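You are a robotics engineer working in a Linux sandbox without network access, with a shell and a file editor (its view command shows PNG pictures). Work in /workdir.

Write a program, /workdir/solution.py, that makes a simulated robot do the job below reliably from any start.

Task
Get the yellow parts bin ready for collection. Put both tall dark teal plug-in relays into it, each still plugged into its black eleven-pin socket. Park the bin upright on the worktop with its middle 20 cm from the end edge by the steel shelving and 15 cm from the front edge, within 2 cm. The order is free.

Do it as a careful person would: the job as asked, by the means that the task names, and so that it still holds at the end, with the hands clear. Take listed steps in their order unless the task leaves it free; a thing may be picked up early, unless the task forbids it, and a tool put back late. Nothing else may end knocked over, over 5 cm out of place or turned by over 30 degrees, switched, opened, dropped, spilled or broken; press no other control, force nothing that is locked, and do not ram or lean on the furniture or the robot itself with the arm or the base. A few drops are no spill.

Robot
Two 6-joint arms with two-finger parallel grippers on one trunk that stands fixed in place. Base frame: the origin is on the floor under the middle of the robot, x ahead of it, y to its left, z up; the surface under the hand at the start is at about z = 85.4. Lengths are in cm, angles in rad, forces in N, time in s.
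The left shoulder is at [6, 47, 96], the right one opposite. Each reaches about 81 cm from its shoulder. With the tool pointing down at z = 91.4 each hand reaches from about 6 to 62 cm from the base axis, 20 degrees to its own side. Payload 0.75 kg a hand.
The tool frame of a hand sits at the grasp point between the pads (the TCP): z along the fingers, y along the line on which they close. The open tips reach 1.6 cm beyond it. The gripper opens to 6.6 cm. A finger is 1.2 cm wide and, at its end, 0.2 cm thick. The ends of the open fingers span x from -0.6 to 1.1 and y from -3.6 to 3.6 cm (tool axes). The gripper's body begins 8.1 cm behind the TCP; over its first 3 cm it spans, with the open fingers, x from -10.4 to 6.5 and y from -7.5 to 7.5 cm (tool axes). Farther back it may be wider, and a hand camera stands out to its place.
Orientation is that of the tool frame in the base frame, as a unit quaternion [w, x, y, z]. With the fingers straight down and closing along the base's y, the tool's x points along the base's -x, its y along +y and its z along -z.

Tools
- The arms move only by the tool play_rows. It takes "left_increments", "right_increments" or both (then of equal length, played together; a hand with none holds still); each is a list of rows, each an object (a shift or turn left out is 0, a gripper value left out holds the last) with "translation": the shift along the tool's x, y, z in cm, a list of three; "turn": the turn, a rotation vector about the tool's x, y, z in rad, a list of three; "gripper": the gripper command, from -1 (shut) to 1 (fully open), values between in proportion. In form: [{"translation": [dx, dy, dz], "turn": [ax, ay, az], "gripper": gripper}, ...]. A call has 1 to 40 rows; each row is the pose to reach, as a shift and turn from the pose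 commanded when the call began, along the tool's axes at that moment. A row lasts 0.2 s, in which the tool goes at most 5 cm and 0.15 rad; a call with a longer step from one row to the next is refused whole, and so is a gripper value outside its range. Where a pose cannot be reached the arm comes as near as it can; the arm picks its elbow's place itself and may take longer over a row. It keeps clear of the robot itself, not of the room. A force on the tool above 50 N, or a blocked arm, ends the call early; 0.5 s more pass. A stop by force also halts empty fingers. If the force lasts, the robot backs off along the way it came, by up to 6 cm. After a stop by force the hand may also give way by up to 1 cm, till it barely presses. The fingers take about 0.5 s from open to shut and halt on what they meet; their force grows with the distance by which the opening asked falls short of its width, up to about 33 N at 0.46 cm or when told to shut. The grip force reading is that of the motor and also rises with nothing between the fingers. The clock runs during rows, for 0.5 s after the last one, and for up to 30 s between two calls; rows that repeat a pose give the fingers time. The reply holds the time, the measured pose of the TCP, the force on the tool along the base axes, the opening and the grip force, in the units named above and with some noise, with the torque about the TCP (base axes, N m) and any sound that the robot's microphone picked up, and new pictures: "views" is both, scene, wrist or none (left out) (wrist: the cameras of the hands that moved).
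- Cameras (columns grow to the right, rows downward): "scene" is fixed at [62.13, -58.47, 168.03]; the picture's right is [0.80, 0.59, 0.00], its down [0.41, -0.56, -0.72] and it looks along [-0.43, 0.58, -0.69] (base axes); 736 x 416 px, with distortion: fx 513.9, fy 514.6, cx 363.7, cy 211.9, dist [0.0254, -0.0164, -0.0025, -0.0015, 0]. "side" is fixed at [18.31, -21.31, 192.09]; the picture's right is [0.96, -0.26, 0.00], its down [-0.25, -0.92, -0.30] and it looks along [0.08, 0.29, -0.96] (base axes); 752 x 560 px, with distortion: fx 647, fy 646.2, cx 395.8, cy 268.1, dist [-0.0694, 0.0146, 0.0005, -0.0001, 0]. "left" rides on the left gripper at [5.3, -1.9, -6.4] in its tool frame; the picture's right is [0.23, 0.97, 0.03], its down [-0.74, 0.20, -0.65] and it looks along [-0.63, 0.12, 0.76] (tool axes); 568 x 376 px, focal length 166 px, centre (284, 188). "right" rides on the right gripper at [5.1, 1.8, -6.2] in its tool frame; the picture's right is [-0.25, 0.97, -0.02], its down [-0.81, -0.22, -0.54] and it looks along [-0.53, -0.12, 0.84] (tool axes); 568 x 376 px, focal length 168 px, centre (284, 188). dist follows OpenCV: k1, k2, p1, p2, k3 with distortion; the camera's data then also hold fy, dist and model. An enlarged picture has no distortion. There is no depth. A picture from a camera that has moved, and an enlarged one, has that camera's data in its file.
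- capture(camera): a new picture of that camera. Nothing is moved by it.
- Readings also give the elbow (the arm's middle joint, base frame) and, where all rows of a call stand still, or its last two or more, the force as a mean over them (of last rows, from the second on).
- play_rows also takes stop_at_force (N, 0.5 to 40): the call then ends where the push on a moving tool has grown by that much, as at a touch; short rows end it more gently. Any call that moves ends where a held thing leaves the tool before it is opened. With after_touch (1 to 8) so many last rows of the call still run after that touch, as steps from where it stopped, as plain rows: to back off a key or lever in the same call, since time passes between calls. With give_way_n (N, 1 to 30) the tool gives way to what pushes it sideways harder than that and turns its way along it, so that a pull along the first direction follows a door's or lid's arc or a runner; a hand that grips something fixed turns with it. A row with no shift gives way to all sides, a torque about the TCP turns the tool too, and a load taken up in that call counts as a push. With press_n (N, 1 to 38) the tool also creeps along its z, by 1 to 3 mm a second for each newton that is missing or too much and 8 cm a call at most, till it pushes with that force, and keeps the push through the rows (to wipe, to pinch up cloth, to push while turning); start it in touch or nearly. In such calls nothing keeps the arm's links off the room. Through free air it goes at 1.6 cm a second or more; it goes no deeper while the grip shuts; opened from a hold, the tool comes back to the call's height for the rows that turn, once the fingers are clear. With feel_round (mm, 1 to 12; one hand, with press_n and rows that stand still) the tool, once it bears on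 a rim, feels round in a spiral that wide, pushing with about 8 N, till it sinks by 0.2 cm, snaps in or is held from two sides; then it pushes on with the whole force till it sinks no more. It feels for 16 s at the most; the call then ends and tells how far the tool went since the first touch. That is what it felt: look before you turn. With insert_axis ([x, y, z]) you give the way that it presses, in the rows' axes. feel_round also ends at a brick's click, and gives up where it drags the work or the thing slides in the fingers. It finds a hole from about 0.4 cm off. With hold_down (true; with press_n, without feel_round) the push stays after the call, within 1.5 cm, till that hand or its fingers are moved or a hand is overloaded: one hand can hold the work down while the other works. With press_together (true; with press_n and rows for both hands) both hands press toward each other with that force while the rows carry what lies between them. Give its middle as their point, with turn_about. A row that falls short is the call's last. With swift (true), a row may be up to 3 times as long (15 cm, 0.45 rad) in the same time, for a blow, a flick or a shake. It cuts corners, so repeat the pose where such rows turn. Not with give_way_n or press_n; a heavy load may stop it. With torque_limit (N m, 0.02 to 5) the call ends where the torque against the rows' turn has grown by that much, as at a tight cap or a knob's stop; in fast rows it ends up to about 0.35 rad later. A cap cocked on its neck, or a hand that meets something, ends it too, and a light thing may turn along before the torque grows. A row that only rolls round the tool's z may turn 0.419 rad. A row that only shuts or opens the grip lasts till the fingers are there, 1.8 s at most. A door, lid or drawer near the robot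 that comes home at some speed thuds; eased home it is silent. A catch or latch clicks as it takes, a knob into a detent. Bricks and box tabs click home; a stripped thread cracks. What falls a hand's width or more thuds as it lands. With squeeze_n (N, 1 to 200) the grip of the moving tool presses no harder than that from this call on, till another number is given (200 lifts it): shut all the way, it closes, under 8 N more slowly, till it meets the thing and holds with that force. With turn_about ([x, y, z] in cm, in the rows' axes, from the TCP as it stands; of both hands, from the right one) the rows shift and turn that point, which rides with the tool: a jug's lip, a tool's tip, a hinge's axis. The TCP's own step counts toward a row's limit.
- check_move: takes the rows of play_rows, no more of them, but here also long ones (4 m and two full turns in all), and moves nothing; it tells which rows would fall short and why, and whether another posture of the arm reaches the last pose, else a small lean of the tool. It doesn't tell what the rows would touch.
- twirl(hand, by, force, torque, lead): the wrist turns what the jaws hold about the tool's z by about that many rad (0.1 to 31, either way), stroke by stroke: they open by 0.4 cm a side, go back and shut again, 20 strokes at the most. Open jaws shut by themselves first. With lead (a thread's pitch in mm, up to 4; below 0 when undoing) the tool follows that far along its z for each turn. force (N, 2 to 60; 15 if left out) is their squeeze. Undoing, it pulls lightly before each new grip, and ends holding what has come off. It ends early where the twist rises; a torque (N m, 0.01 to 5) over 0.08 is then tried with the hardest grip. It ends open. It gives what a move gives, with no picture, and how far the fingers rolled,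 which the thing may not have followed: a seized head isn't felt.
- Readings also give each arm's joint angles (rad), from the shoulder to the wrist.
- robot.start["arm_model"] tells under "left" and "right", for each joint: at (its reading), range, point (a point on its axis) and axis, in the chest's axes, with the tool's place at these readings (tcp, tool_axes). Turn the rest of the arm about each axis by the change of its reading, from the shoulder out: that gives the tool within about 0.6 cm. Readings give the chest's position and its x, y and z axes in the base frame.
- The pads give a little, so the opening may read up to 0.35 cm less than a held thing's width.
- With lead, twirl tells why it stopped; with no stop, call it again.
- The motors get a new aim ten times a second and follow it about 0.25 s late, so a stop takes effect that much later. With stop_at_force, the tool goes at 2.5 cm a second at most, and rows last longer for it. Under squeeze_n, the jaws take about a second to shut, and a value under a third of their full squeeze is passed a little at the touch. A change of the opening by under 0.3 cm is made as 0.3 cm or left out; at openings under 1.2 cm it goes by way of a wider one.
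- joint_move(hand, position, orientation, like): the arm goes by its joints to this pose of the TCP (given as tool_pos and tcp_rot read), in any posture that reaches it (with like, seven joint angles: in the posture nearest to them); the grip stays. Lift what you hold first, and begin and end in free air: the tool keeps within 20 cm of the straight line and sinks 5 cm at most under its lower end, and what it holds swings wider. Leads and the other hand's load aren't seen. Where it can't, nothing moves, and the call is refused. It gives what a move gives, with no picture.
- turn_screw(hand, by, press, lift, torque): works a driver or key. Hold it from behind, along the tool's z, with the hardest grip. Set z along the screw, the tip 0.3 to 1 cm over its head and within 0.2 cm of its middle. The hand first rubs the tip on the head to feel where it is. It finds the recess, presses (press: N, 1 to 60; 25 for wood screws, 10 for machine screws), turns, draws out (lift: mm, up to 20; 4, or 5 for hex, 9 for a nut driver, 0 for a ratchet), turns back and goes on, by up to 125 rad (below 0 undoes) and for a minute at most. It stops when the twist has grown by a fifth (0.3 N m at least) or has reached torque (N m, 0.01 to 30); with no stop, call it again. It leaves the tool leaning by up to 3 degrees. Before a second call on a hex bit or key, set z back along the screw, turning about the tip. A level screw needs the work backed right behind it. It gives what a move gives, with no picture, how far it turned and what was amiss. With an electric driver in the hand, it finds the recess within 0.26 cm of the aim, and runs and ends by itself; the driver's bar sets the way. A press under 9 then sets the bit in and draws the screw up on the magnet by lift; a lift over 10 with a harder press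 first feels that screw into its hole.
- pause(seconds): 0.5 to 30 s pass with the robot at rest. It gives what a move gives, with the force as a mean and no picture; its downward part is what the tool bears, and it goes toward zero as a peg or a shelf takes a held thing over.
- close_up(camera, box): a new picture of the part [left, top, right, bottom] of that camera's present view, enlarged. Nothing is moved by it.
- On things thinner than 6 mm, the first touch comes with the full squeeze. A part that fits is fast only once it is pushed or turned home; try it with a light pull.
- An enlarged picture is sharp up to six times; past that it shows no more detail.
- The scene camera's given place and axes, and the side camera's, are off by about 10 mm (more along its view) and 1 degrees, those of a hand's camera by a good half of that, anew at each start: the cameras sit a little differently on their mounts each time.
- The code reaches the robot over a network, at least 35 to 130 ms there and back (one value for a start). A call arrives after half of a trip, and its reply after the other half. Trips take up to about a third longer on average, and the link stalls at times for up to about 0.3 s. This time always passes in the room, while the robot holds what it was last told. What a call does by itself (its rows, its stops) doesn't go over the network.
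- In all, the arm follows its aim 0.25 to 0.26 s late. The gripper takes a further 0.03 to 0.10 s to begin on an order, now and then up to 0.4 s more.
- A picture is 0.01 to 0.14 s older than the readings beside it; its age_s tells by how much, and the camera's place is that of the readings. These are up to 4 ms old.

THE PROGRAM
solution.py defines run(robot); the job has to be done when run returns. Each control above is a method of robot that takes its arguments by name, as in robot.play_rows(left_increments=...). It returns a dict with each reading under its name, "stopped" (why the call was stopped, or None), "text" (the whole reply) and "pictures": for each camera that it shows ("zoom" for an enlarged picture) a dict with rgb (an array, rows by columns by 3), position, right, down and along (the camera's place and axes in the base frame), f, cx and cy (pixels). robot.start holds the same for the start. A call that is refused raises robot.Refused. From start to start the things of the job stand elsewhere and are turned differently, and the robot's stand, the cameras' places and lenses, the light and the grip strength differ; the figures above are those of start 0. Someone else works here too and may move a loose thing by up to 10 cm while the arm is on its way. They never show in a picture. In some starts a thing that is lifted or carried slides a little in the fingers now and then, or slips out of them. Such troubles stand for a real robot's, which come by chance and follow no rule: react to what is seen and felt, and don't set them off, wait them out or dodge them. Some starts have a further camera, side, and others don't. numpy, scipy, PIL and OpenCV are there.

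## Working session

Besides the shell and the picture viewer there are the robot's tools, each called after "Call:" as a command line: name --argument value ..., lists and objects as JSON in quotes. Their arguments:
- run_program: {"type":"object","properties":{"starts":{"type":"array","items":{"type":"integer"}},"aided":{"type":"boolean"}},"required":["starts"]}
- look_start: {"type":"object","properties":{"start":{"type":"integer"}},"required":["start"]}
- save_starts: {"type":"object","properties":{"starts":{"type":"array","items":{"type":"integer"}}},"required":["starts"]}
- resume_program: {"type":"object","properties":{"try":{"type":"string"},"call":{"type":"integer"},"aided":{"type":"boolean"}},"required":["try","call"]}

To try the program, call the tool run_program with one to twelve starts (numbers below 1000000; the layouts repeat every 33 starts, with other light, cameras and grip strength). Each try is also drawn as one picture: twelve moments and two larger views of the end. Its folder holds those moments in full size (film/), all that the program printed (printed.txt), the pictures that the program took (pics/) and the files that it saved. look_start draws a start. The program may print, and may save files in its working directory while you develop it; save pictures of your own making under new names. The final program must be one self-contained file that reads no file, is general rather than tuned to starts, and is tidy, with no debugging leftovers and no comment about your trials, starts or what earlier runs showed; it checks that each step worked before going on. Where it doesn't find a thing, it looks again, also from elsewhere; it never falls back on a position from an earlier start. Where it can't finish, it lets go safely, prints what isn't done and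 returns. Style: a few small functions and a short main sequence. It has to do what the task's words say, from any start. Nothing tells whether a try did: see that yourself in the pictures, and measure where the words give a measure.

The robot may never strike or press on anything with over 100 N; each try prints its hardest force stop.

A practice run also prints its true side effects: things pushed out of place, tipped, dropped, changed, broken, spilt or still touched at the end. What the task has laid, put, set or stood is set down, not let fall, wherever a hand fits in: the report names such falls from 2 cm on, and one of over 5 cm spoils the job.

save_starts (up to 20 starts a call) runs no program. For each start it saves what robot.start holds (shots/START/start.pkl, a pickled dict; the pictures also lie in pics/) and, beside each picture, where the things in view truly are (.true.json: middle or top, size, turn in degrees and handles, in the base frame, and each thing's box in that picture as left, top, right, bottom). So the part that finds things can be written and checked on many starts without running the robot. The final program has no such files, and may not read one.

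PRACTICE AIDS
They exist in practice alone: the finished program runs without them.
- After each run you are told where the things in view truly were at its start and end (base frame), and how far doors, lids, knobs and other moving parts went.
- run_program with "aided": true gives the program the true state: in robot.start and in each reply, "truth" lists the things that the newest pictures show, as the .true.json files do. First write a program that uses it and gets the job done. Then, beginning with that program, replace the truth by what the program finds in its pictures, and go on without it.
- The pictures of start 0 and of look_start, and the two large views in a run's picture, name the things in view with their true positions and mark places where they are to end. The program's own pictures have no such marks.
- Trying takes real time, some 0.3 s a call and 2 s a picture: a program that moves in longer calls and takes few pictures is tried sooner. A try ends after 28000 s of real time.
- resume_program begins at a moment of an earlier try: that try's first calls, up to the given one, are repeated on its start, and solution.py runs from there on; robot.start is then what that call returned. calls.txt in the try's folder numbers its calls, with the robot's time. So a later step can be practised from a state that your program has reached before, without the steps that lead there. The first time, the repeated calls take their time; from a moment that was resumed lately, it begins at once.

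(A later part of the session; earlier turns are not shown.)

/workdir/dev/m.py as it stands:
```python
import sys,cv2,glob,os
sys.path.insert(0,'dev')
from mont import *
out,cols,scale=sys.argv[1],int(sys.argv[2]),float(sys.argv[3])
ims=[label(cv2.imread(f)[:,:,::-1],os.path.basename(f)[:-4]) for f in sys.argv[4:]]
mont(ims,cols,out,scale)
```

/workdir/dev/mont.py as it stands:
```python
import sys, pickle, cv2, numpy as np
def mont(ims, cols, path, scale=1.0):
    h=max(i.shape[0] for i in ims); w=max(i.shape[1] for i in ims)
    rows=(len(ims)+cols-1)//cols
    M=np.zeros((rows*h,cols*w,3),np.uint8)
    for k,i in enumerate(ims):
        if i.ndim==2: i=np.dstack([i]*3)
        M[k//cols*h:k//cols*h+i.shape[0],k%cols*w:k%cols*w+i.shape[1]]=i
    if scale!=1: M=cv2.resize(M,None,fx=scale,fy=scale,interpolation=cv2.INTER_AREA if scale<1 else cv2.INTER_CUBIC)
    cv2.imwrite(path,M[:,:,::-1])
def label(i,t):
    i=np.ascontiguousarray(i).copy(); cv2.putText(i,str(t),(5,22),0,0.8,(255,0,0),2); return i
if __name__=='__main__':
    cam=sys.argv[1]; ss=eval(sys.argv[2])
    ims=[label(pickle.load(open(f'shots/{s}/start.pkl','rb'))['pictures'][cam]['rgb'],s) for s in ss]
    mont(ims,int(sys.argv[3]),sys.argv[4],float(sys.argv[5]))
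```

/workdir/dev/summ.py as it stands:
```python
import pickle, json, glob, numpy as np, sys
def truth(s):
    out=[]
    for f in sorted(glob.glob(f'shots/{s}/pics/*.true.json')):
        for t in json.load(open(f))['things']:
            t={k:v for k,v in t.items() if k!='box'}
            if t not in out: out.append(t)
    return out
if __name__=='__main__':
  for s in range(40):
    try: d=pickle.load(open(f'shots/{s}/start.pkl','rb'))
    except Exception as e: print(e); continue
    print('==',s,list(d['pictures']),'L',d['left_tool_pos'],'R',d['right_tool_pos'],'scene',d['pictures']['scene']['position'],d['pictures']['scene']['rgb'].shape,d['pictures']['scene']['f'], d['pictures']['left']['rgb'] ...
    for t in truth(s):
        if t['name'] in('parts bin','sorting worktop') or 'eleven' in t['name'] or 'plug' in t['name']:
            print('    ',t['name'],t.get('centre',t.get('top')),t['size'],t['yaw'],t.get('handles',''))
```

View /workdir/dev/a.png

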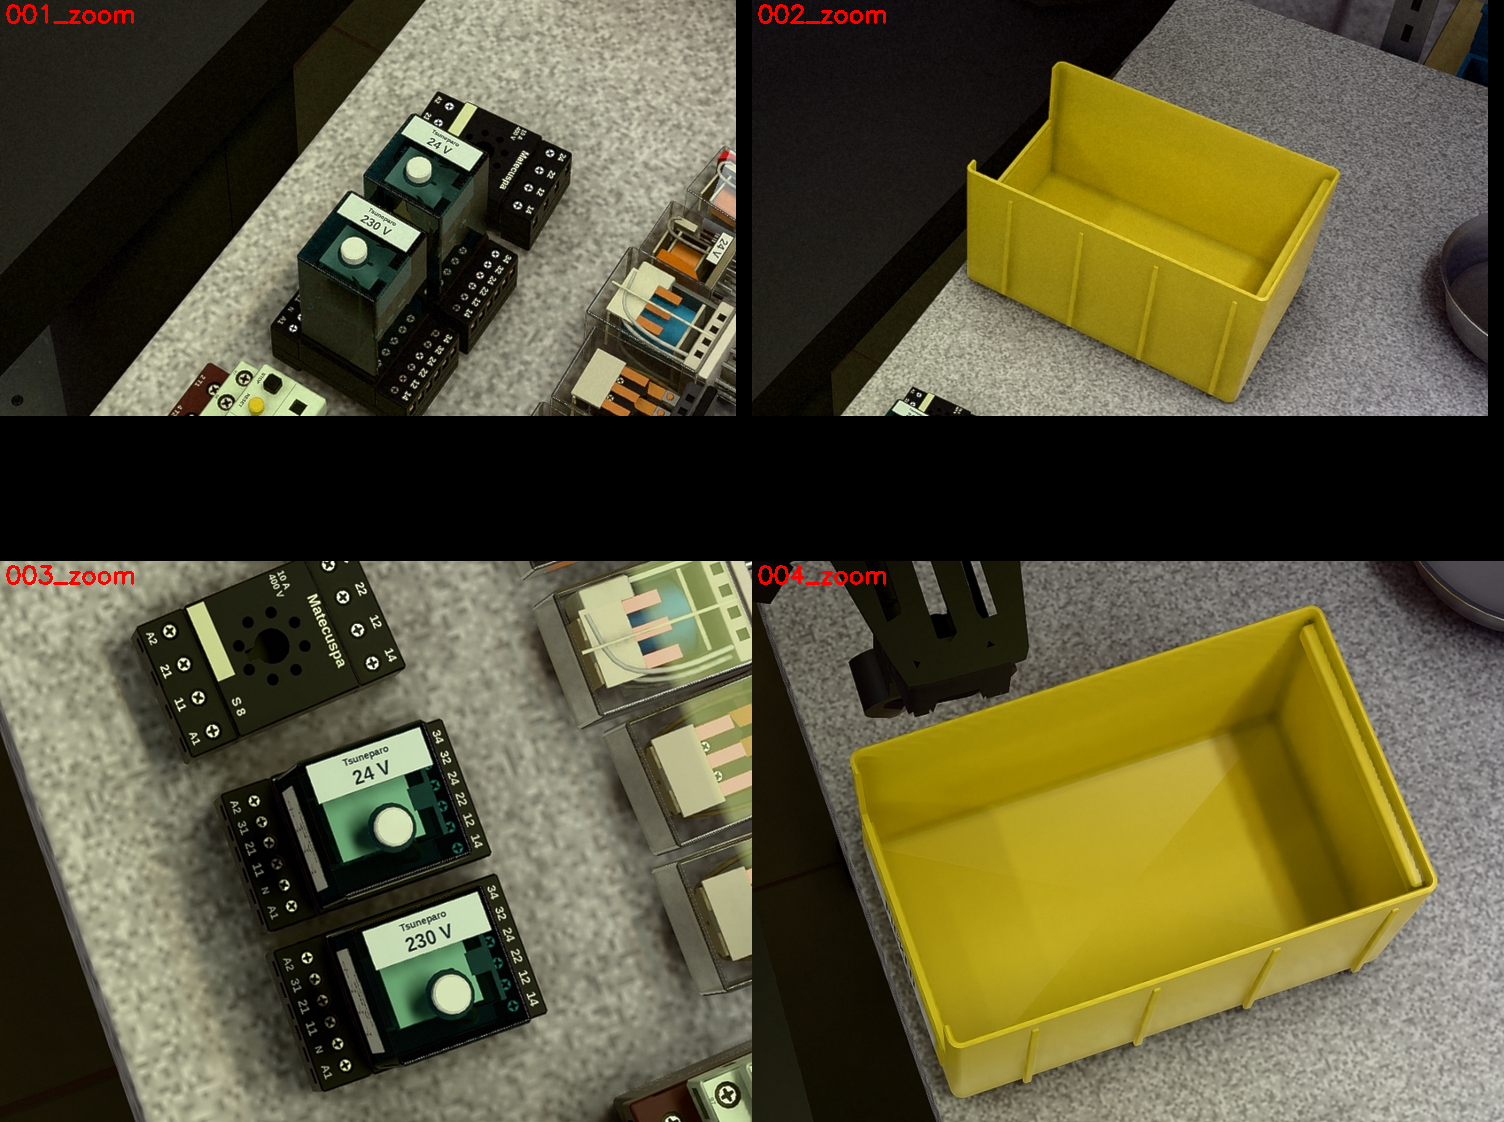

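View /workdir/dev/b.png

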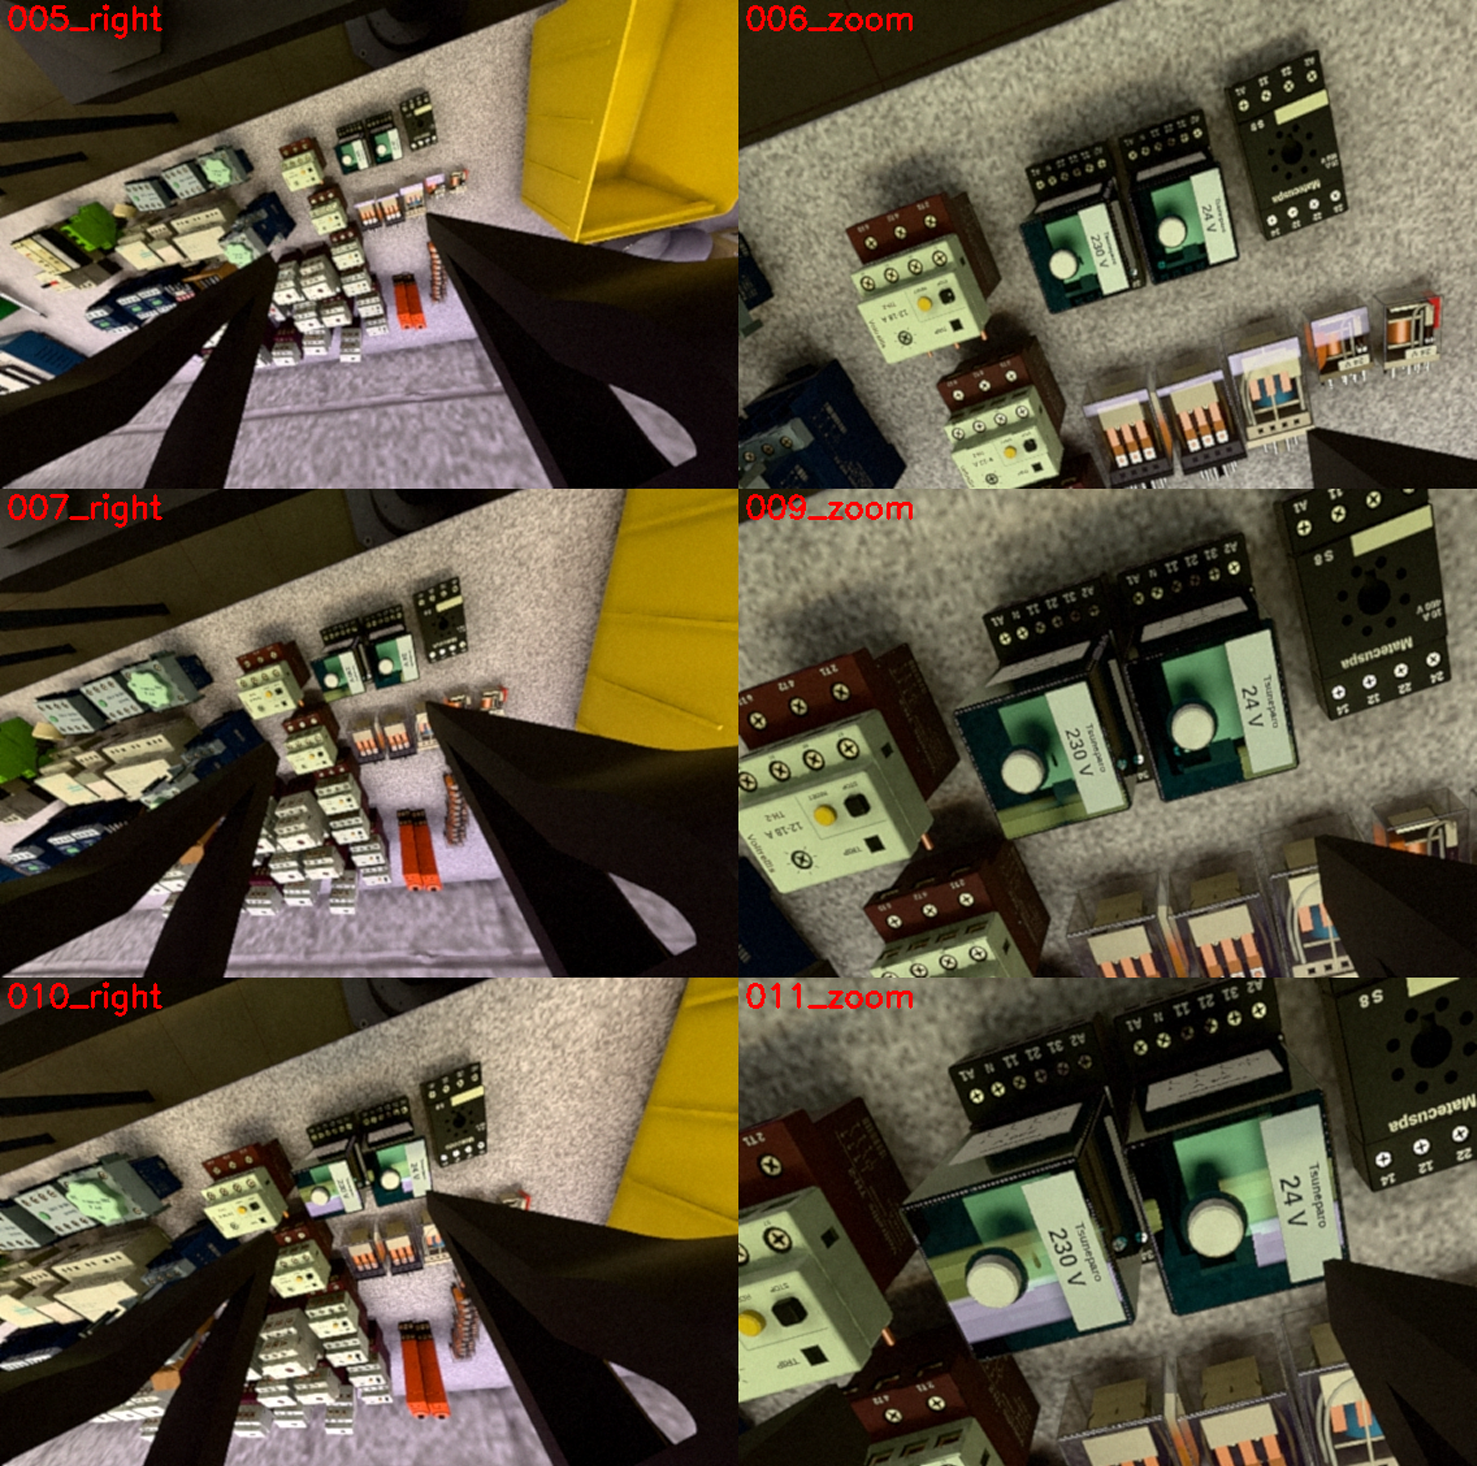

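```bash
cd /workdir && cat > dev/lay.py <<'E'
import sys; sys.path.insert(0,'dev')
from summ import *
from scipy.spatial.transform import Rotation as Rot
np.set_printoptions(precision=1,suppress=True,linewidth=200)
def rot(q): return Rot.from_quat([q[1],q[2],q[3],q[0]])
A=[]
for s in range(33):
    T=truth(s); w=[t for t in T if t['name']=='sorting worktop'][0]
    so=np.mean([t['centre'] for t in T if t['name']=='eleven-pin relay socket'],0)
    d=so[:2]-w['top'][:2]
    A.append((np.hypot(*d),np.degrees(np.arctan2(d[1],d[0]))-w['yaw']-90))
A=np.array(A);print(A.mean(0),A.std(0))
for s in range(33):
    T=truth(s); w=[t for t in T if t['name']=='sorting worktop'][0]
    S=[t['centre'] for t in T if t['name']=='eleven-pin relay socket']
    d=np.mean(S,0)[:2]-w['top'][:2]
    a=np.arctan2(d[1],d[0])-np.radians(A[:,1].mean())
    M=np.array([[np.cos(a),np.sin(a)],[-np.sin(a),np.cos(a)]])
    b=[t for t in T if t['name']=='parts bin'][0]
    f=lambda p: M@(np.array(p[:2])-w['top'][:2])+[30,-75.5]
    goal=w['top'][:2]+M.T@[-15,55.5]
    D=pickle.load(open(f'shots/{s}/start.pkl','rb'))
    cams=[rot(D[h+'_tcp_rot']).inv().apply(D['pictures'][h]['position']-D[h+'_tool_pos']) for h in('left','right')]
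    print(s,'yaw %.1f'%np.degrees(a),'bin',f(b['centre']),'sock',f(S[0]),'Lsh',f([6,47]),'Rsh',f([6,-47]),'goal',goal,'dR %.0f dL %.0f'%(np.hypot(b['centre'][0]-6,b['centre'][1]+47),np.hypot(b['centre'][0]-6,b['centre'][1]-47)),*cams)
E
python3 dev/lay.py; python3 -c "import cv2,scipy,numpy;print(cv2.__version__,scipy.__version__,numpy.__version__)"
```

```text
[ 23.8 160.6] [0.  0.3]
0 yaw 3.1 bin [ 12.2 -39.1] sock [  7.5 -65.5] Lsh [-15.4   0. ] Rsh [-20.5 -93.8] goal [37.4 28.6] dR 64 dL 48 [ 5.3 -2.  -6.3] [ 5.   1.9 -6. ]
1 yaw -2.1 bin [ 13.3 -37.3] sock [  7.5 -65.5] Lsh [-17.7  -2.5] Rsh [-14.3 -96.5] goal [38.1 28.3] dR 65 dL 47 [ 5.3 -1.5 -6.7] [ 5.   1.8 -6. ]
2 yaw -5.8 bin [  8.6 -31.5] sock [  7.6 -65.5] Lsh [-28.6   2.4] Rsh [-19.1 -91.1] goal [47.1 20.2] dR 66 dL 50 [ 4.8 -0.8 -6.2] [ 4.5  0.7 -6.1]
3 yaw -4.8 bin [ 17.4 -35. ] sock [  7.6 -65.5] Lsh [-23.3  -2.2] Rsh [-15.5 -95.9] goal [42.7 26.1] dR 69 dL 52 [ 5.4 -1.4 -6.5] [ 5.1  1.8 -6.4]
4 yaw 1.4 bin [ 30.5 -45.6] sock [  7.6 -65.6] Lsh [-15.    2.4] Rsh [-17.3 -91.6] goal [36.6 25.3] dR 66 dL 66 [ 5.4 -0.9 -6.2] [ 4.7  1.8 -6.6]
5 yaw -4.0 bin [ 28.4 -44.6] sock [  7.6 -65.5] Lsh [-24.2  -0.6] Rsh [-17.7 -94.3] goal [43.8 24.9] dR 68 dL 69 [ 4.9 -1.8 -6.2] [ 5.1  1.5 -6.6]
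6 yaw -4.8 bin [ 13.7 -32.9] sock [  7.6 -65.5] Lsh [-25.6   2.8] Rsh [-17.8 -90.9] goal [44.6 21. ] dR 66 dL 53 [ 5.3 -1.4 -6.5] [ 4.4  1.3 -6.3]
7 yaw 3.7 bin [ 18.3 -36.6] sock [  7.6 -65.5] Lsh [-13.3   5.3] Rsh [-19.3 -88.5] goal [35.9 23.5] dR 64 dL 52 [ 4.8 -1.4 -6.7] [ 5.   0.7 -6.2]
8 yaw -2.2 bin [ 19.2 -36. ] sock [  7.6 -65.5] Lsh [-18.6   9.1] Rsh [-15.1 -84.8] goal [38.5 16.6] dR 60 dL 59 [ 4.7 -0.8 -6.3] [ 4.8  1.5 -6.3]
9 yaw 6.2 bin [ 19.1 -35.4] sock [  7.5 -65.5] Lsh [-16.9   1.9] Rsh [-27.1 -91.5] goal [40.1 28.7] dR 73 dL 52 [ 5.1 -0.7 -6.3] [ 4.8  1.1 -6.1]
10 yaw -1.9 bin [ 15.7 -35.5] sock [  7.6 -65.5] Lsh [-20.4  -1.8] Rsh [-17.3 -95.8] goal [40.7 27.7] dR 69 dL 49 [ 4.9 -1.6 -6.3] [ 4.6  1.2 -6.1]
11 yaw -3.3 bin [ 17.5 -45.6] sock [  7.6 -65.5] Lsh [-21.2  -1.7] Rsh [-15.8 -95.6] goal [41.1 26.7] dR 60 dL 58 [ 4.6 -1.1 -6.1] [ 4.4  1.3 -6.1]
12 yaw 3.3 bin [ 25.  -43.3] sock [  7.5 -65.5] Lsh [-14.6   6. ] Rsh [-20.  -87.8] goal [37.  22.7] dR 63 dL 63 [ 5.2 -0.7 -6.6] [ 4.7  1.7 -6.5]
13 yaw 3.5 bin [ 30.5 -45.6] sock [  7.7 -65.5] Lsh [-14.2   7.9] Rsh [-19.9 -86. ] goal [36.8 21. ] dR 65 dL 70 [ 4.6 -1.  -6.2] [ 5.3  1.1 -6.4]
14 yaw 4.8 bin [ 15.3 -37.3] sock [  7.6 -65.5] Lsh [-17.9   2.9] Rsh [-25.8 -90.8] goal [40.7 27. ] dR 67 dL 52 [ 4.8 -1.6 -6.2] [ 4.9  2.  -6.5]
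15 yaw 4.5 bin [ 16.2 -33.4] sock [  7.6 -65.5] Lsh [-15.6   7.2] Rsh [-23.  -86.5] goal [38.7 22.3] dR 66 dL 52 [ 5.  -0.8 -6.4] [ 5.3  1.3 -6.6]
16 yaw -2.5 bin [ 16.9 -35.8] sock [  7.5 -65.5] Lsh [-18.7   3.4] Rsh [-14.6 -90.5] goal [38.6 22.1] dR 63 dL 53 [ 4.5 -0.9 -6.1] [ 4.5  1.1 -6.3]
17 yaw 3.0 bin [  8.7 -35.7] sock [  7.6 -65.5] Lsh [-14.5   4.6] Rsh [-19.5 -89.3] goal [36.8 24. ] dR 61 dL 46 [ 5.2 -0.8 -6.2] [ 4.9  1.5 -6.4]
18 yaw -0.2 bin [ 24.8 -44.7] sock [  7.6 -65.5] Lsh [-15.    6.8] Rsh [-14.7 -87.2] goal [35.9 20.1] dR 58 dL 65 [ 5.4 -1.  -6.6] [ 4.8  1.1 -6.3]
19 yaw 5.3 bin [ 12.5 -39. ] sock [  7.6 -65.5] Lsh [-19.2  -0.6] Rsh [-27.9 -94.2] goal [41.9 30.8] dR 68 dL 50 [ 5.2 -0.9 -6.2] [ 4.8  0.9 -6.4]
20 yaw 3.7 bin [ 12.9 -29.7] sock [  7.6 -65.5] Lsh [-14.3   0.7] Rsh [-20.3 -93.1] goal [36.6 28.2] dR 72 dL 41 [ 5.5 -1.3 -6.3] [ 4.6  0.9 -5.9]
21 yaw 1.1 bin [ 16.4 -39.1] sock [  7.6 -65.6] Lsh [-24.4   3.3] Rsh [-26.3 -90.7] goal [45.9 24.5] dR 67 dL 59 [ 5.5 -1.  -6.5] [ 4.7  1.7 -6.2]
22 yaw -3.8 bin [ 18.7 -42.9] sock [  7.6 -65.6] Lsh [-27.6   1.2] Rsh [-21.4 -92.6] goal [47.1 23.1] dR 64 dL 64 [ 5.  -1.4 -6.6] [ 4.9  0.9 -6.1]
23 yaw -2.7 bin [ 15.5 -31.6] sock [  7.5 -65.5] Lsh [-21.9  -2. ] Rsh [-17.5 -95.9] goal [42.  27.3] dR 72 dL 48 [ 4.9 -1.7 -6.4] [ 4.9  1.9 -6.4]
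24 yaw -0.6 bin [ 16.9 -29.3] sock [  7.6 -65.6] Lsh [-17.8   2.9] Rsh [-16.7 -91.1] goal [38.5 23.8] dR 70 dL 47 [ 4.4 -1.1 -6.3] [ 4.9  1.  -6.5]
25 yaw -4.3 bin [ 18.8 -37.8] sock [  7.6 -65.5] Lsh [-24.3  -1.4] Rsh [-17.3 -95.2] goal [43.8 25.6] dR 68 dL 56 [ 5.7 -1.9 -6.6] [ 4.6  1.5 -6.2]
26 yaw -4.0 bin [ 18.2 -36.8] sock [  7.6 -65.5] Lsh [-21.8  -3.9] Rsh [-15.3 -97.7] goal [41.6 28.4] dR 69 dL 52 [ 5.6 -1.1 -6.7] [ 4.7  1.3 -6.1]
27 yaw -5.8 bin [ 16.5 -33.6] sock [  7.6 -65.5] Lsh [-29.6   2.1] Rsh [-20.  -91.4] goal [48.1 20.4] dR 68 dL 58 [ 4.8 -1.6 -6.3] [ 4.5  1.2 -6. ]
28 yaw -4.5 bin [ 13.4 -32.4] sock [  7.6 -65.5] Lsh [-26.   -7.3] Rsh [ -18.7 -101. ] goal [45.9 31.1] dR 76 dL 47 [ 5.5 -2.1 -6.6] [ 5.   1.5 -6.4]
29 yaw -2.9 bin [ 18.4 -40.1] sock [  7.6 -65.5] Lsh [-22.   -2.1] Rsh [-17.2 -95.9] goal [42.1 27.2] dR 66 dL 56 [ 5.2 -1.3 -6.5] [ 5.2  0.8 -6.2]
30 yaw -2.5 bin [ 19.1 -36. ] sock [  7.6 -65.6] Lsh [-17.9   2.9] Rsh [-13.9 -91. ] goal [37.9 22.7] dR 64 dL 54 [ 4.7 -0.6 -6.3] [ 4.6  1.9 -6.5]
31 yaw 4.3 bin [ 17.  -35.2] sock [  7.6 -65.5] Lsh [-12.7  10.9] Rsh [-19.7 -82.8] goal [35.9 18.2] dR 60 dL 55 [ 5.1 -1.5 -6.1] [ 5.2  0.8 -6. ]
32 yaw 4.8 bin [ 15.2 -42.2] sock [  7.6 -65.5] Lsh [-13.4   2.2] Rsh [-21.2 -91.5] goal [36.1 27.3] dR 61 dL 53 [ 5.2 -1.2 -6.4] [ 5.2  0.8 -6.1]
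4.12.0 1.16.1 2.3.5
```

Call:
look_start --start 13

```text
time_s: 0.0
left_tool_pos: [29.3, 41.15, 115.75]
left_tcp_rot: [-0.004, 0.0, 1.0, 0.002]
left_contact_force: [0.8, 0.8, 0.0]
left_torque: [0.0, 0.04, -0.02]
left_finger_gap: 6.6
left_grip_force: 0.0
left_joint angles: [0.246, -0.337, 0.0, 1.588, -0.002, 1.901, 0.246]
left_elbow: [1.8, 48.09, 126.29]
right_tool_pos: [30.5, -18.03, 115.59]
right_tcp_rot: [-0.004, 0.0, 1.0, -0.004]
right_contact_force: [-0.5, 0.7, 0.4]
right_torque: [-0.02, 0.04, -0.02]
right_finger_gap: 6.6
right_grip_force: 0.0
right_joint angles: [0.867, 0.141, 0.0, 1.063, 0.003, 1.948, 0.867]
right_elbow: [12.5, -39.32, 124.89]
chest position: [0.0, 0.02, 95.98]
chest axes: [[1.0, -0.0004, 0.0], [0.0004, 1.0, 0.0], [0.0, 0.0, 1.0]]
pictures: runs/004_start13/pics/000_scene.png, runs/004_start13/pics/000_right.png, runs/004_start13/pics/000_left.png, runs/004_start13/pics/000_side.png
```

```bash
cd /workdir && python3 dev/m.py dev/a.png 2 1 runs/004_start13/pics/000_{scene,left,side}.png
```

```text
(no output)
```

View /workdir/dev/a.png

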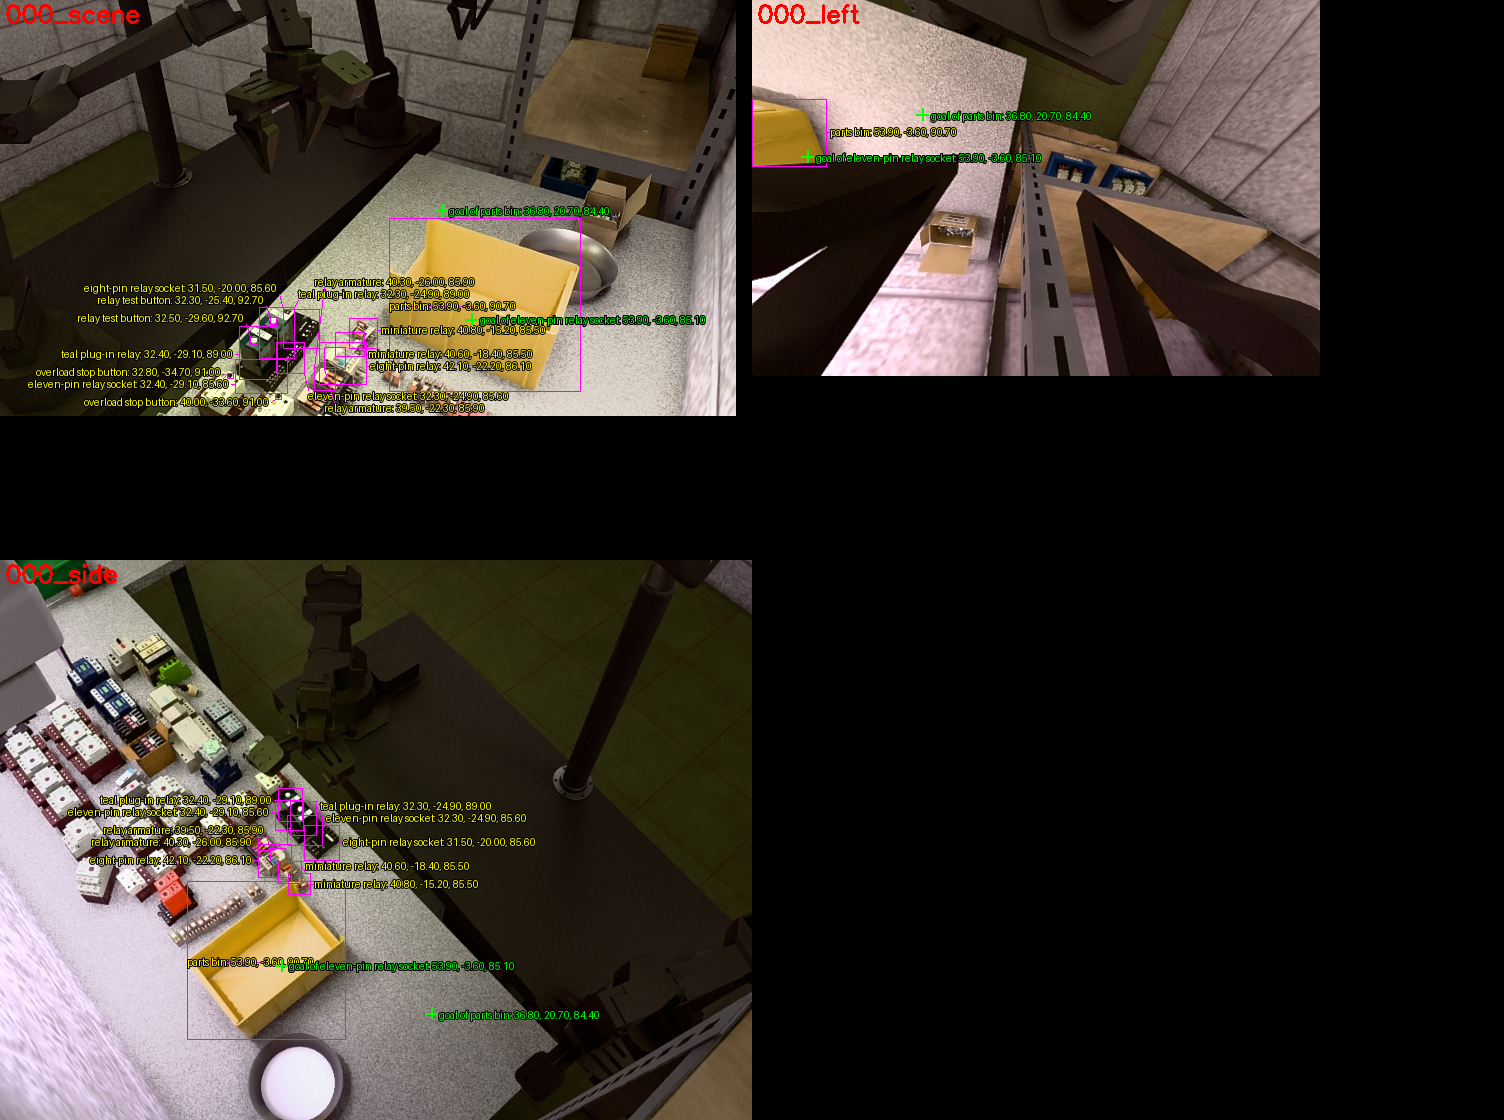

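```bash
cd /workdir && cat > solution.py <<'E'
import numpy as np, pickle, cv2
from scipy.spatial.transform import Rotation as Rot
np.set_printoptions(precision=2,suppress=True,linewidth=200)
def rot(q): return Rot.from_quat([q[1],q[2],q[3],q[0]])
DOWN=Rot.from_matrix(np.diag([-1.,1,-1]))
def ori(yaw,lean=0): return Rot.from_euler('z',yaw)*Rot.from_euler('y',-lean)*DOWN
LOG=[]
class Arm:
    def __init__(s,robot,side):
        s.r=robot;s.side=side;s.p=np.array(robot.start[side+'_tool_pos']);s.R=rot(robot.start[side+'_tcp_rot'])
    def play(s,rows,tag='',**kw):
        r=s.r.play_rows(**{s.side+'_increments':rows},**kw)
        s.pos=np.array(r[s.side+'_tool_pos'])
        print(r['time_s'],s.side,tag,'cmd',s.p,'err',s.pos-s.p,np.degrees((rot(r[s.side+'_tcp_rot'])*s.R.inv()).as_rotvec()),'gap',r[s.side+'_finger_gap'],r[s.side+'_grip_force'],'F',r[s.side+'_contact_force'],r['stopped'],[l for l in r['text'].split('\n') if not l.startswith(('left','right','time','chest'))])
        r['tag']=tag;LOG.append(r)
        return r
    def go(s,p,R=None,step=3,tag='',**kw):
        R=s.R if R is None else R
        d=s.R.inv().apply(np.array(p)-s.p); w=(s.R.inv()*R).as_rotvec()
        n=min(38,int(1.57*max(np.linalg.norm(d)/step,np.linalg.norm(w)/0.14))+3)
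        rows=[{'translation':list(d*t),'turn':list(w*t)} for t in (1-np.cos(np.arange(1,n+1)/n*np.pi))/2]
        s.p=np.array(p,float);s.R=R
        return s.play(rows,tag,**kw)
    def grip(s,gap,**kw):
        return s.play([{'gripper':gap/3.3-1}]*2,'grip',**kw)
def run(robot):
    LOG.append(robot.start)
    try: main(robot)
    finally: pickle.dump(LOG,open('log.pkl','wb'))
def main(robot):
    T=robot.start['truth']
    socks=sorted([np.array(t['centre']) for t in T if t['name']=='eleven-pin relay socket'],key=lambda c:-c[1])
    b=[t for t in T if t['name']=='parts bin'][0]
    w=[t for t in T if t['name']=='sorting worktop'][0]
    d=np.mean(socks,0)[:2]-w['top'][:2]
    a=np.arctan2(d[1],d[0])-np.radians(160.6)
    U=np.array([np.cos(a),np.sin(a),0]);V=np.array([-U[1],U[0],0]);Z=np.array([0,0,1.])
    O=np.array(w['top'])-30.1*U+75.25*V
    W=lambda u,v,z:O+u*U+v*V+z*Z
    R=Arm(robot,'right');L=Arm(robot,'left')
    R.go(W(7,-68,28),ori(a),views='wrist')
    L.go(W(10,-10,28),ori(a),views='both')
    for cam in ('side',):
        for box in ([0,0,376,280],[376,0,752,280],[0,280,376,560],[376,280,752,560]):
            LOG.append(robot.close_up(camera=cam,box=box))
    c=np.array(b['centre']);c[2]=O[2]
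    g=c+7.3*V+11*Z
    L.go(g+17*Z,views='wrist')
    L.go(g+6*Z,views='wrist')
    L.go(g,step=1.5,views='wrist')
    L.grip(0,views='both')
    L.go(g+1.5*Z,views='both')
    L.go(W(15,-20+7.3,12.5),step=1.5,views='both')
    L.go(W(15,-20+7.3,11),views='wrist')
    L.grip(6.6)
    L.go(W(15,-20+7.3,28),views='both')
    for k,s in enumerate(socks):
        g=s+5.2*Z
        R.go(g+12*Z,ori(a+np.pi/2),views='wrist')
        R.go(g+5*Z,views='wrist')
        R.go(g,step=1.5,views='wrist')
        R.grip(0,views='both')
        R.go(g+4.5*Z,step=1.5,views='both')
        m=W(6,-46,g[2]-O[2])
        R.go(m+4.5*Z,views='wrist')
        R.go(m+1*Z)
        R.play([{}]*8,'press',press_n=2,views='both')
        R.grip(6.6,views='wrist')
        R.go(m+8*Z,views='wrist')
        R.go(W(7,-68,22))
        L.go(m+12*Z+5*V,ori(a),views='wrist')
        L.go(m+5*Z,views='wrist')
        L.go(m,step=1.5,views='wrist')
        L.grip(0,views='wrist')
        L.go(m+15*Z+8*V,views='wrist')
        t=W(15+[3.5,-4.5][k],-20,g[2]-O[2]+0.7)
        L.go(t+14.3*Z,views='wrist')
        L.go(t+1*Z,views='wrist')
        L.play([{}]*8,'press',press_n=2,views='both')
        L.grip(5.2,views='wrist')
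        L.go(t+16*Z,views='both')
        L.grip(6.6)
E
cat > dev/rep.sh <<'E'
#!/bin/bash
cut -c1-${2:-220} $1/printed.txt
E
chmod +x dev/rep.sh
```

```text
(no output)
```

Call:
run_program --starts '[0]' --aided true

```text
start 0: the program ran to its end; ended at 126 s after 59 calls; force stops 0; side effects: none; picture: runs/005_start0/film.png
truly, at the start (base frame, cm): eleven-pin relay socket middle [32.4, -17.2, 86.6], turned -87.0 degrees; parts bin middle [35.7, 9.4, 91.7], turned -87.0 degrees; eleven-pin relay socket middle [32.6, -21.4, 86.6], turned -87.0 degrees; sorting worktop top [55.4, -26.0, 85.4], turned -87.0 degrees; 0.1-30 s delay dial middle [39.5, -37.9, 98.0], turned to 0.0 degrees (shut -135.0, open 135.0); timer release catch middle [37.4, -38.2, 94.6], turned to -0.0 degrees (shut 0.0, open 16.0); pneumatic timer middle [39.5, -37.9, 95.1], turned -82.0 degrees; 10-180 s delay dial middle [30.5, -39.7, 90.7], turned to -0.0 degrees (shut -135.0, open 135.0); label flap middle [38.4, -55.8, 91.4], turned to -0.0 degrees (shut 0.0, open 100.0); auxiliary contact block middle [30.8, -46.8, 87.3], turned -86.0 degrees; pneumatic timer middle [30.5, -39.7, 87.9], turned -89.0 degrees; auxiliary contact block middle [31.3, -54.3, 87.3], turned -96.0 degrees; safety transformer middle [40.0, -48.1, 88.5], turned -88.0 degrees; timer release catch middle [28.4, -39.7, 87.3], turned to -0.0 degrees (shut 0.0, open 16.0); contact block catch middle [28.8, -46.9, 86.2], turned to -0.0 degrees (shut 0.0, open 16.0); control relay middle [39.4, -38.0, 89.1], turned -82.0 degrees
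truly, at the end (base frame, cm): eleven-pin relay socket middle [31.8, -16.5, 86.6], turned -84.0 degrees; parts bin middle [37.8, 27.8, 91.7], turned -83.0 degrees; eleven-pin relay socket middle [32.5, -21.7, 86.6], turned -88.0 degrees; sorting worktop top [55.4, -26.0, 85.4], turned -87.0 degrees; 0.1-30 s delay dial middle [39.5, -38.0, 98.0], turned to -0.0 degrees (shut -135.0, open 135.0); pneumatic timer middle [39.5, -38.0, 95.1], turned -82.0 degrees; timer release catch middle [37.5, -38.3, 94.6], turned to -0.0 degrees (shut 0.0, open 16.0); relay test button middle [32.6, -22.2, 93.7], slid to -0.0 (shut 0.0, open 0.2); 10-180 s delay dial middle [30.5, -39.7, 90.7], turned to -0.0 degrees (shut -135.0, open 135.0); overload relay middle [32.8, -28.7, 88.7], turned -86.0 degrees; teal plug-in relay middle [32.5, -21.7, 90.0], turned -88.0 degrees; overload relay middle [40.0, -27.5, 88.7], turned -84.0 degrees; control relay middle [39.4, -38.1, 89.1], turned -82.0 degrees; relay test button middle [31.8, -17.0, 93.7], slid to -0.0 (shut 0.0, open 0.2); pneumatic timer middle [30.5, -39.7, 87.9], turned -89.0 degrees; overload reset button middle [47.3, -26.0, 92.0], slid to -0.0 (shut 0.0, open 0.2)
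truly, parts that move: 0.1-30 s delay dial turns from -135 (shut) to 135 (open) degrees: 0 at the start, 0 to 0 on the way, -0 at the end; timer release catch turns from 0 (shut) to 16 (open) degrees: -0 at the start, -0 to -0 on the way, -0 at the end; 10-180 s delay dial turns from -135 (shut) to 135 (open) degrees: -0 at the start, -0 to -0 on the way, -0 at the end; label flap turns from 0 (shut) to 100 (open) degrees: -0 at the start, -0 to -0 on the way, -0 at the end; timer release catch turns from 0 (shut) to 16 (open) degrees: -0 at the start, -0 to -0 on the way, -0 at the end; contact block catch turns from 0 (shut) to 16 (open) degrees: -0 at the start, -0 to -0 on the way, -0 at the end; relay test button slides from 0 (shut) to 2 (open) mm: -0 at the start, -0 to -0 on the way, -0 at the end; timer release catch turns from 0 (shut) to 16 (open) degrees: -0 at the start, -0 to -0 on the way, -0 at the end
5 0.0 F [0.2, 1.1, 7.2] None []
84.6 right  cmd [ 32.6 -21.4  91.8] err [  1.87 -11.75   0.07] [ 0.26 -0.72  0.39] gap 6.55 0.0 F [0.9, 0.5, 7.3] None []
85.9 right grip cmd [ 32.6 -21.4  91.8] err [  1.87 -11.76  -0.01] [ 0.1  -0.73  0.39] gap 0.0 25.9 F [1.3, 0.9, 7.3] None []
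87.9 right  cmd [ 32.6 -21.4  96.3] err [  1.5  -12.01  -1.42] [-0.93  1.35  0.39] gap 0.0 26.1 F [0.9, -0.6, -9.9] None []
91.5 right  cmd [29.76  1.91 96.3 ] err [  1.69 -12.16  -0.55] [-0.4  -0.25  0.39] gap 0.0 25.4 F [-9.5, -15.5, -4.3] None []
92.8 right  cmd [29.76  1.91 92.8 ] err [  1.84 -11.84  -0.08] [-0.07 -0.57  0.56] gap 0.0 25.8 F [0.6, 2.5, 6.6] None []
95.0 right press cmd [29.76  1.91 92.8 ] err [  1.83 -11.83  -0.73] [-0.07 -0.41  0.56] gap 0.0 25.9 F [0.7, 1.1, 5.9] None []
96.4 right grip cmd [29.76  1.91 92.8 ] err [  1.81 -11.91  -0.89] [-0.14 -0.65  0.23] gap 6.6 0.0 F [3.0, 3.0, 4.9] None []
98.1 right  cmd [29.76  1.91 99.8 ] err [  1.73 -12.12  -2.98] [-2.21  0.83  0.07] gap 6.6 0.1 F [0.3, 0.4, -8.3] None []
101.7 right  cmd [ 31.94 -20.01 107.4 ] err [  2.01 -11.66  -1.65] [-0.58  0.39  0.23] gap 6.6 0.0 F [12.2, 8.0, 3.2] None []
105.5 left  cmd [ 29.49   6.9  103.8 ] err [-0.14  0.17 -0.28] [-0.34 -0.01  0.  ] gap 6.6 0.0 F [-8.9, 19.0, -8.9] None []
107.4 left  cmd [29.76  1.91 96.8 ] err [-0.09  0.31 -0.25] [0.23 0.12 0.  ] gap 6.6 0.1 F [-9.2, 18.8, -3.7] None []
109.6 left  cmd [29.76  1.91 91.8 ] err [ 0.05 -0.18  0.2 ] [-0.68 -0.36  0.12] gap 6.6 0.1 F [2.7, -4.2, 7.2] None []
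111.0 left grip cmd [29.76  1.91 91.8 ] err [ 0.03 -0.12  0.09] [-0.57 -0.24  0.12] gap 0.0 25.4 F [-0.6, 1.3, 4.7] None []
113.7 left  cmd [ 29.33   9.9  106.8 ] err [-0.15 -0.19 -1.88] [1.35 0.84 0.12] gap 0.0 25.0 F [-0.3, 0.2, -9.1] None []
116.7 left  cmd [ 32.85  28.11 106.8 ] err [-0.09 -0.18 -0.9 ] [0.2  0.92 0.12] gap 0.0 25.7 F [11.0, -9.3, 6.9] None []
119.1 left  cmd [32.85 28.11 93.5 ] err [-0.04 -0.19 -0.01] [-0.79 -0.48  0.12] gap 0.0 25.3 F [1.7, -2.2, 7.3] None []
121.2 left press cmd [32.85 28.11 93.5 ] err [-0.02 -0.21 -0.47] [-0.79 -0.48  0.12] gap 0.0 25.4 F [1.5, -2.3, 7.4] None []
122.6 left grip cmd [32.85 28.11 93.5 ] err [-0.05 -0.21 -0.61] [-0.9  -0.48  0.12] gap 5.21 0.0 F [2.5, -3.3, 5.0] None []
125.2 left  cmd [ 32.85  28.11 108.5 ] err [-0.13 -0.07 -1.82] [ 0.2   1.04 -0.23] gap 5.21 0.0 F [-1.2, -0.1, -9.6] None []
126.4 left grip cmd [ 32.85  28.11 108.5 ] err [-0.12  0.01 -1.8 ] [ 0.08  1.15 -0.11] gap 6.6 0.1 F [-1.3, 0.0, -9.1] None []
```

```bash
cd /workdir && dev/rep.sh runs/005_start0 330 | head -20
```

```text
4.0 right  cmd [ 31.94 -20.01 113.4 ] err [-0.06 -0.12 -0.09] [-0.46 -0.01 -0.11] gap 6.6 0.0 F [-11.1, -12.5, -12.5] None []
7.7 left  cmd [ 31.81  38.07 113.4 ] err [ 0.17  0.01 -0.29] [-0.48  0.9   0.12] gap 6.6 0.1 F [11.0, -5.0, 9.6] None []
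11.4 left  cmd [ 35.31  16.69 113.4 ] err [-0.13  0.24  0.18] [-0.34 -0.01  0.  ] gap 6.6 0.0 F [-13.5, 15.7, -15.1] None []
13.6 left  cmd [ 35.31  16.69 102.4 ] err [ 0.14 -0.13 -0.73] [0.55 0.93 0.12] gap 6.6 0.1 F [12.2, -12.6, 5.8] None []
15.9 left  cmd [35.31 16.69 96.4 ] err [ 0.02 -0.09  0.62] [-0.68 -0.25  0.12] gap 6.6 0.0 F [3.5, -3.4, 6.0] None []
17.3 left grip cmd [35.31 16.69 96.4 ] err [ 0.   -0.04  0.52] [-0.68 -0.25 -0.34] gap 0.25 32.2 F [1.0, -0.1, 6.9] None []
18.4 left  cmd [35.31 16.69 97.9 ] err [-0.12  0.1  -0.36] [ 0.11  0.35 -0.11] gap 0.36 0.0 F [-8.3, 9.2, -6.7] None []
23.4 left  cmd [36.95 35.64 97.9 ] err [-0.03 -0.25 -0.46] [-0.61  1.25  0.35] gap 0.23 33.1 F [13.1, -6.8, 4.2] None []
24.6 left  cmd [36.95 35.64 96.4 ] err [-0.04 -0.26  1.03] [-1.36 -0.72  0.35] gap 0.25 32.6 F [4.5, -2.7, 23.5] None []
26.0 left grip cmd [36.95 35.64 96.4 ] err [-0.01 -0.12  0.41] [-0.79 -0.48  0.12] gap 6.6 0.1 F [3.0, -1.0, 7.2] None []
28.7 left  cmd [ 36.95  35.64 113.4 ] err [-0.24  0.16 -0.11] [-0.69  0.1   0.12] gap 6.6 0.1 F [-11.5, 3.6, -11.9] None []
33.3 right  cmd [ 32.4 -17.2 103.8] err [ 0.06 -0.06  0.27] [-0.07 -0.57 -0.17] gap 6.6 0.1 F [0.2, 0.3, 5.6] None []
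35.1 right  cmd [ 32.4 -17.2  96.8] err [0.06 0.05 0.38] [-0.07 -0.57  0.15] gap 6.6 0.1 F [1.1, 2.0, 7.3] None []
37.2 right  cmd [ 32.4 -17.2  91.8] err [0.13 0.04 0.32] [-0.07 -0.57  0.23] gap 6.6 0.1 F [1.2, 2.2, 7.4] None []
38.8 right grip cmd [ 32.4 -17.2  91.8] err [0.12 0.01 0.22] [-0.07 -0.57  0.23] gap 3.37 32.7 F [-1.6, 0.5, 5.3] None []
40.8 right  cmd [ 32.4 -17.2  96.3] err [-0.11 -0.34 -1.78] [-2.39  1.31  0.15] gap 3.48 0.6 F [0.2, 0.7, -12.0] None []
43.0 right  cmd [29.76  1.91 96.3 ] err [  1.7  -11.92  -0.18] [-0.64 -0.18  0.23] gap 0.0 26.3 F [-0.9, -0.5, -0.7] stopped in row 6 (right hand): the held thing left the tool; the commanded pose is now the measured one ['stopped in row 6 (right hand): the held thing left the tool; the commanded pose is now the measured one']
44.4 right  cmd [29.76  1.91 92.8 ] err [  1.71 -11.79   0.66] [-0.07 -0.57  0.31] gap 0.0 25.5 F [1.2, 2.8, 7.0] None []
46.6 right press cmd [29.76  1.91 92.8 ] err [  1.73 -11.83  -0.14] [-0.15 -0.49  0.31] gap 0.0 25.9 F [1.5, 2.9, 6.3] None []
47.9 right grip cmd [29.76  1.91 92.8 ] err [  1.77 -11.84  -0.15] [-0.14 -0.65  0.39] gap 6.55 0.1 F [1.0, 1.7, 5.1] None []
```

View /workdir/runs/005_start0/film.png

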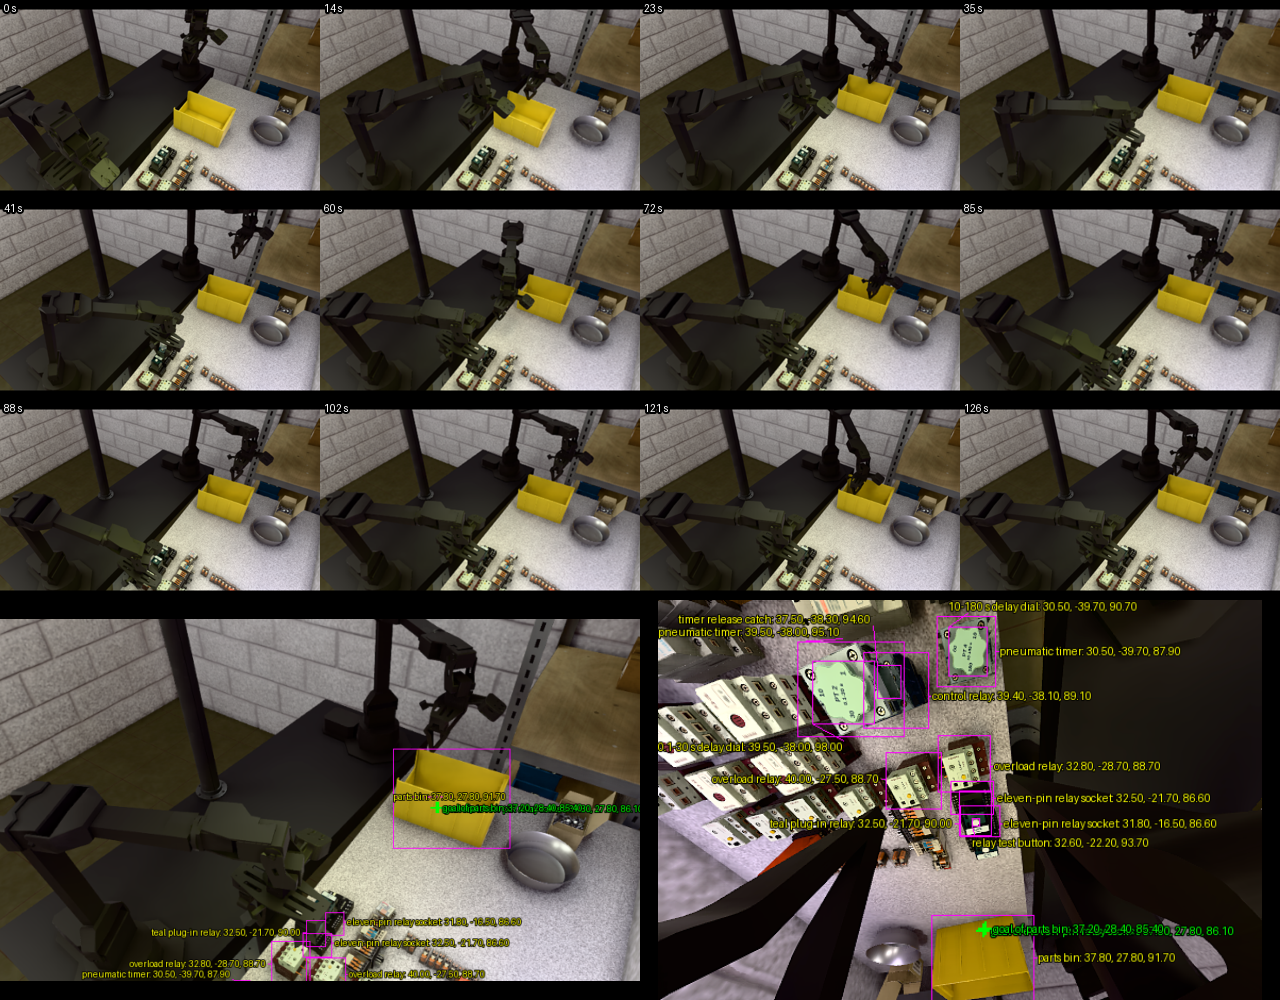

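```bash
cd /workdir && ls runs/005_start0/pics/*.png | xargs -n1 basename | tr '\n' ' '; P=runs/005_start0/pics; python3 dev/m.py dev/a.png 3 1 $P/00[789]_left.png $P/01[0125]_left.png $P/01[6789]_right.png $P/020_right.png
```

```text
000_left.png 000_right.png 000_scene.png 000_side.png 001_right.png 002_left.png 002_scene.png 003_zoom.png 004_zoom.png 005_zoom.png 006_zoom.png 007_left.png 008_left.png 010_left.png 011_left.png 011_scene.png 012_left.png 012_scene.png 013_left.png 013_scene.png 014_left.png 016_left.png 016_scene.png 017_right.png 018_right.png 020_right.png 021_right.png 021_scene.png 022_right.png 022_scene.png 023_right.png 025_right.png 025_scene.png 026_right.png 027_right.png 030_left.png 031_left.png 033_left.png 034_left.png 035_left.png 037_left.png 038_left.png 040_left.png 040_scene.png 041_left.png 042_left.png 042_scene.png 044_right.png 045_right.png 046_right.png 048_right.png 048_scene.png 049_right.png 049_scene.png 050_right.png 052_right.png 052_scene.png 053_right.png 054_right.png 057_left.png 058_left.png 060_left.png 061_left.png 062_left.png 064_left.png 065_left.png 066_left.png 066_scene.png 067_left.png 068_left.png 068_scene.png 
```

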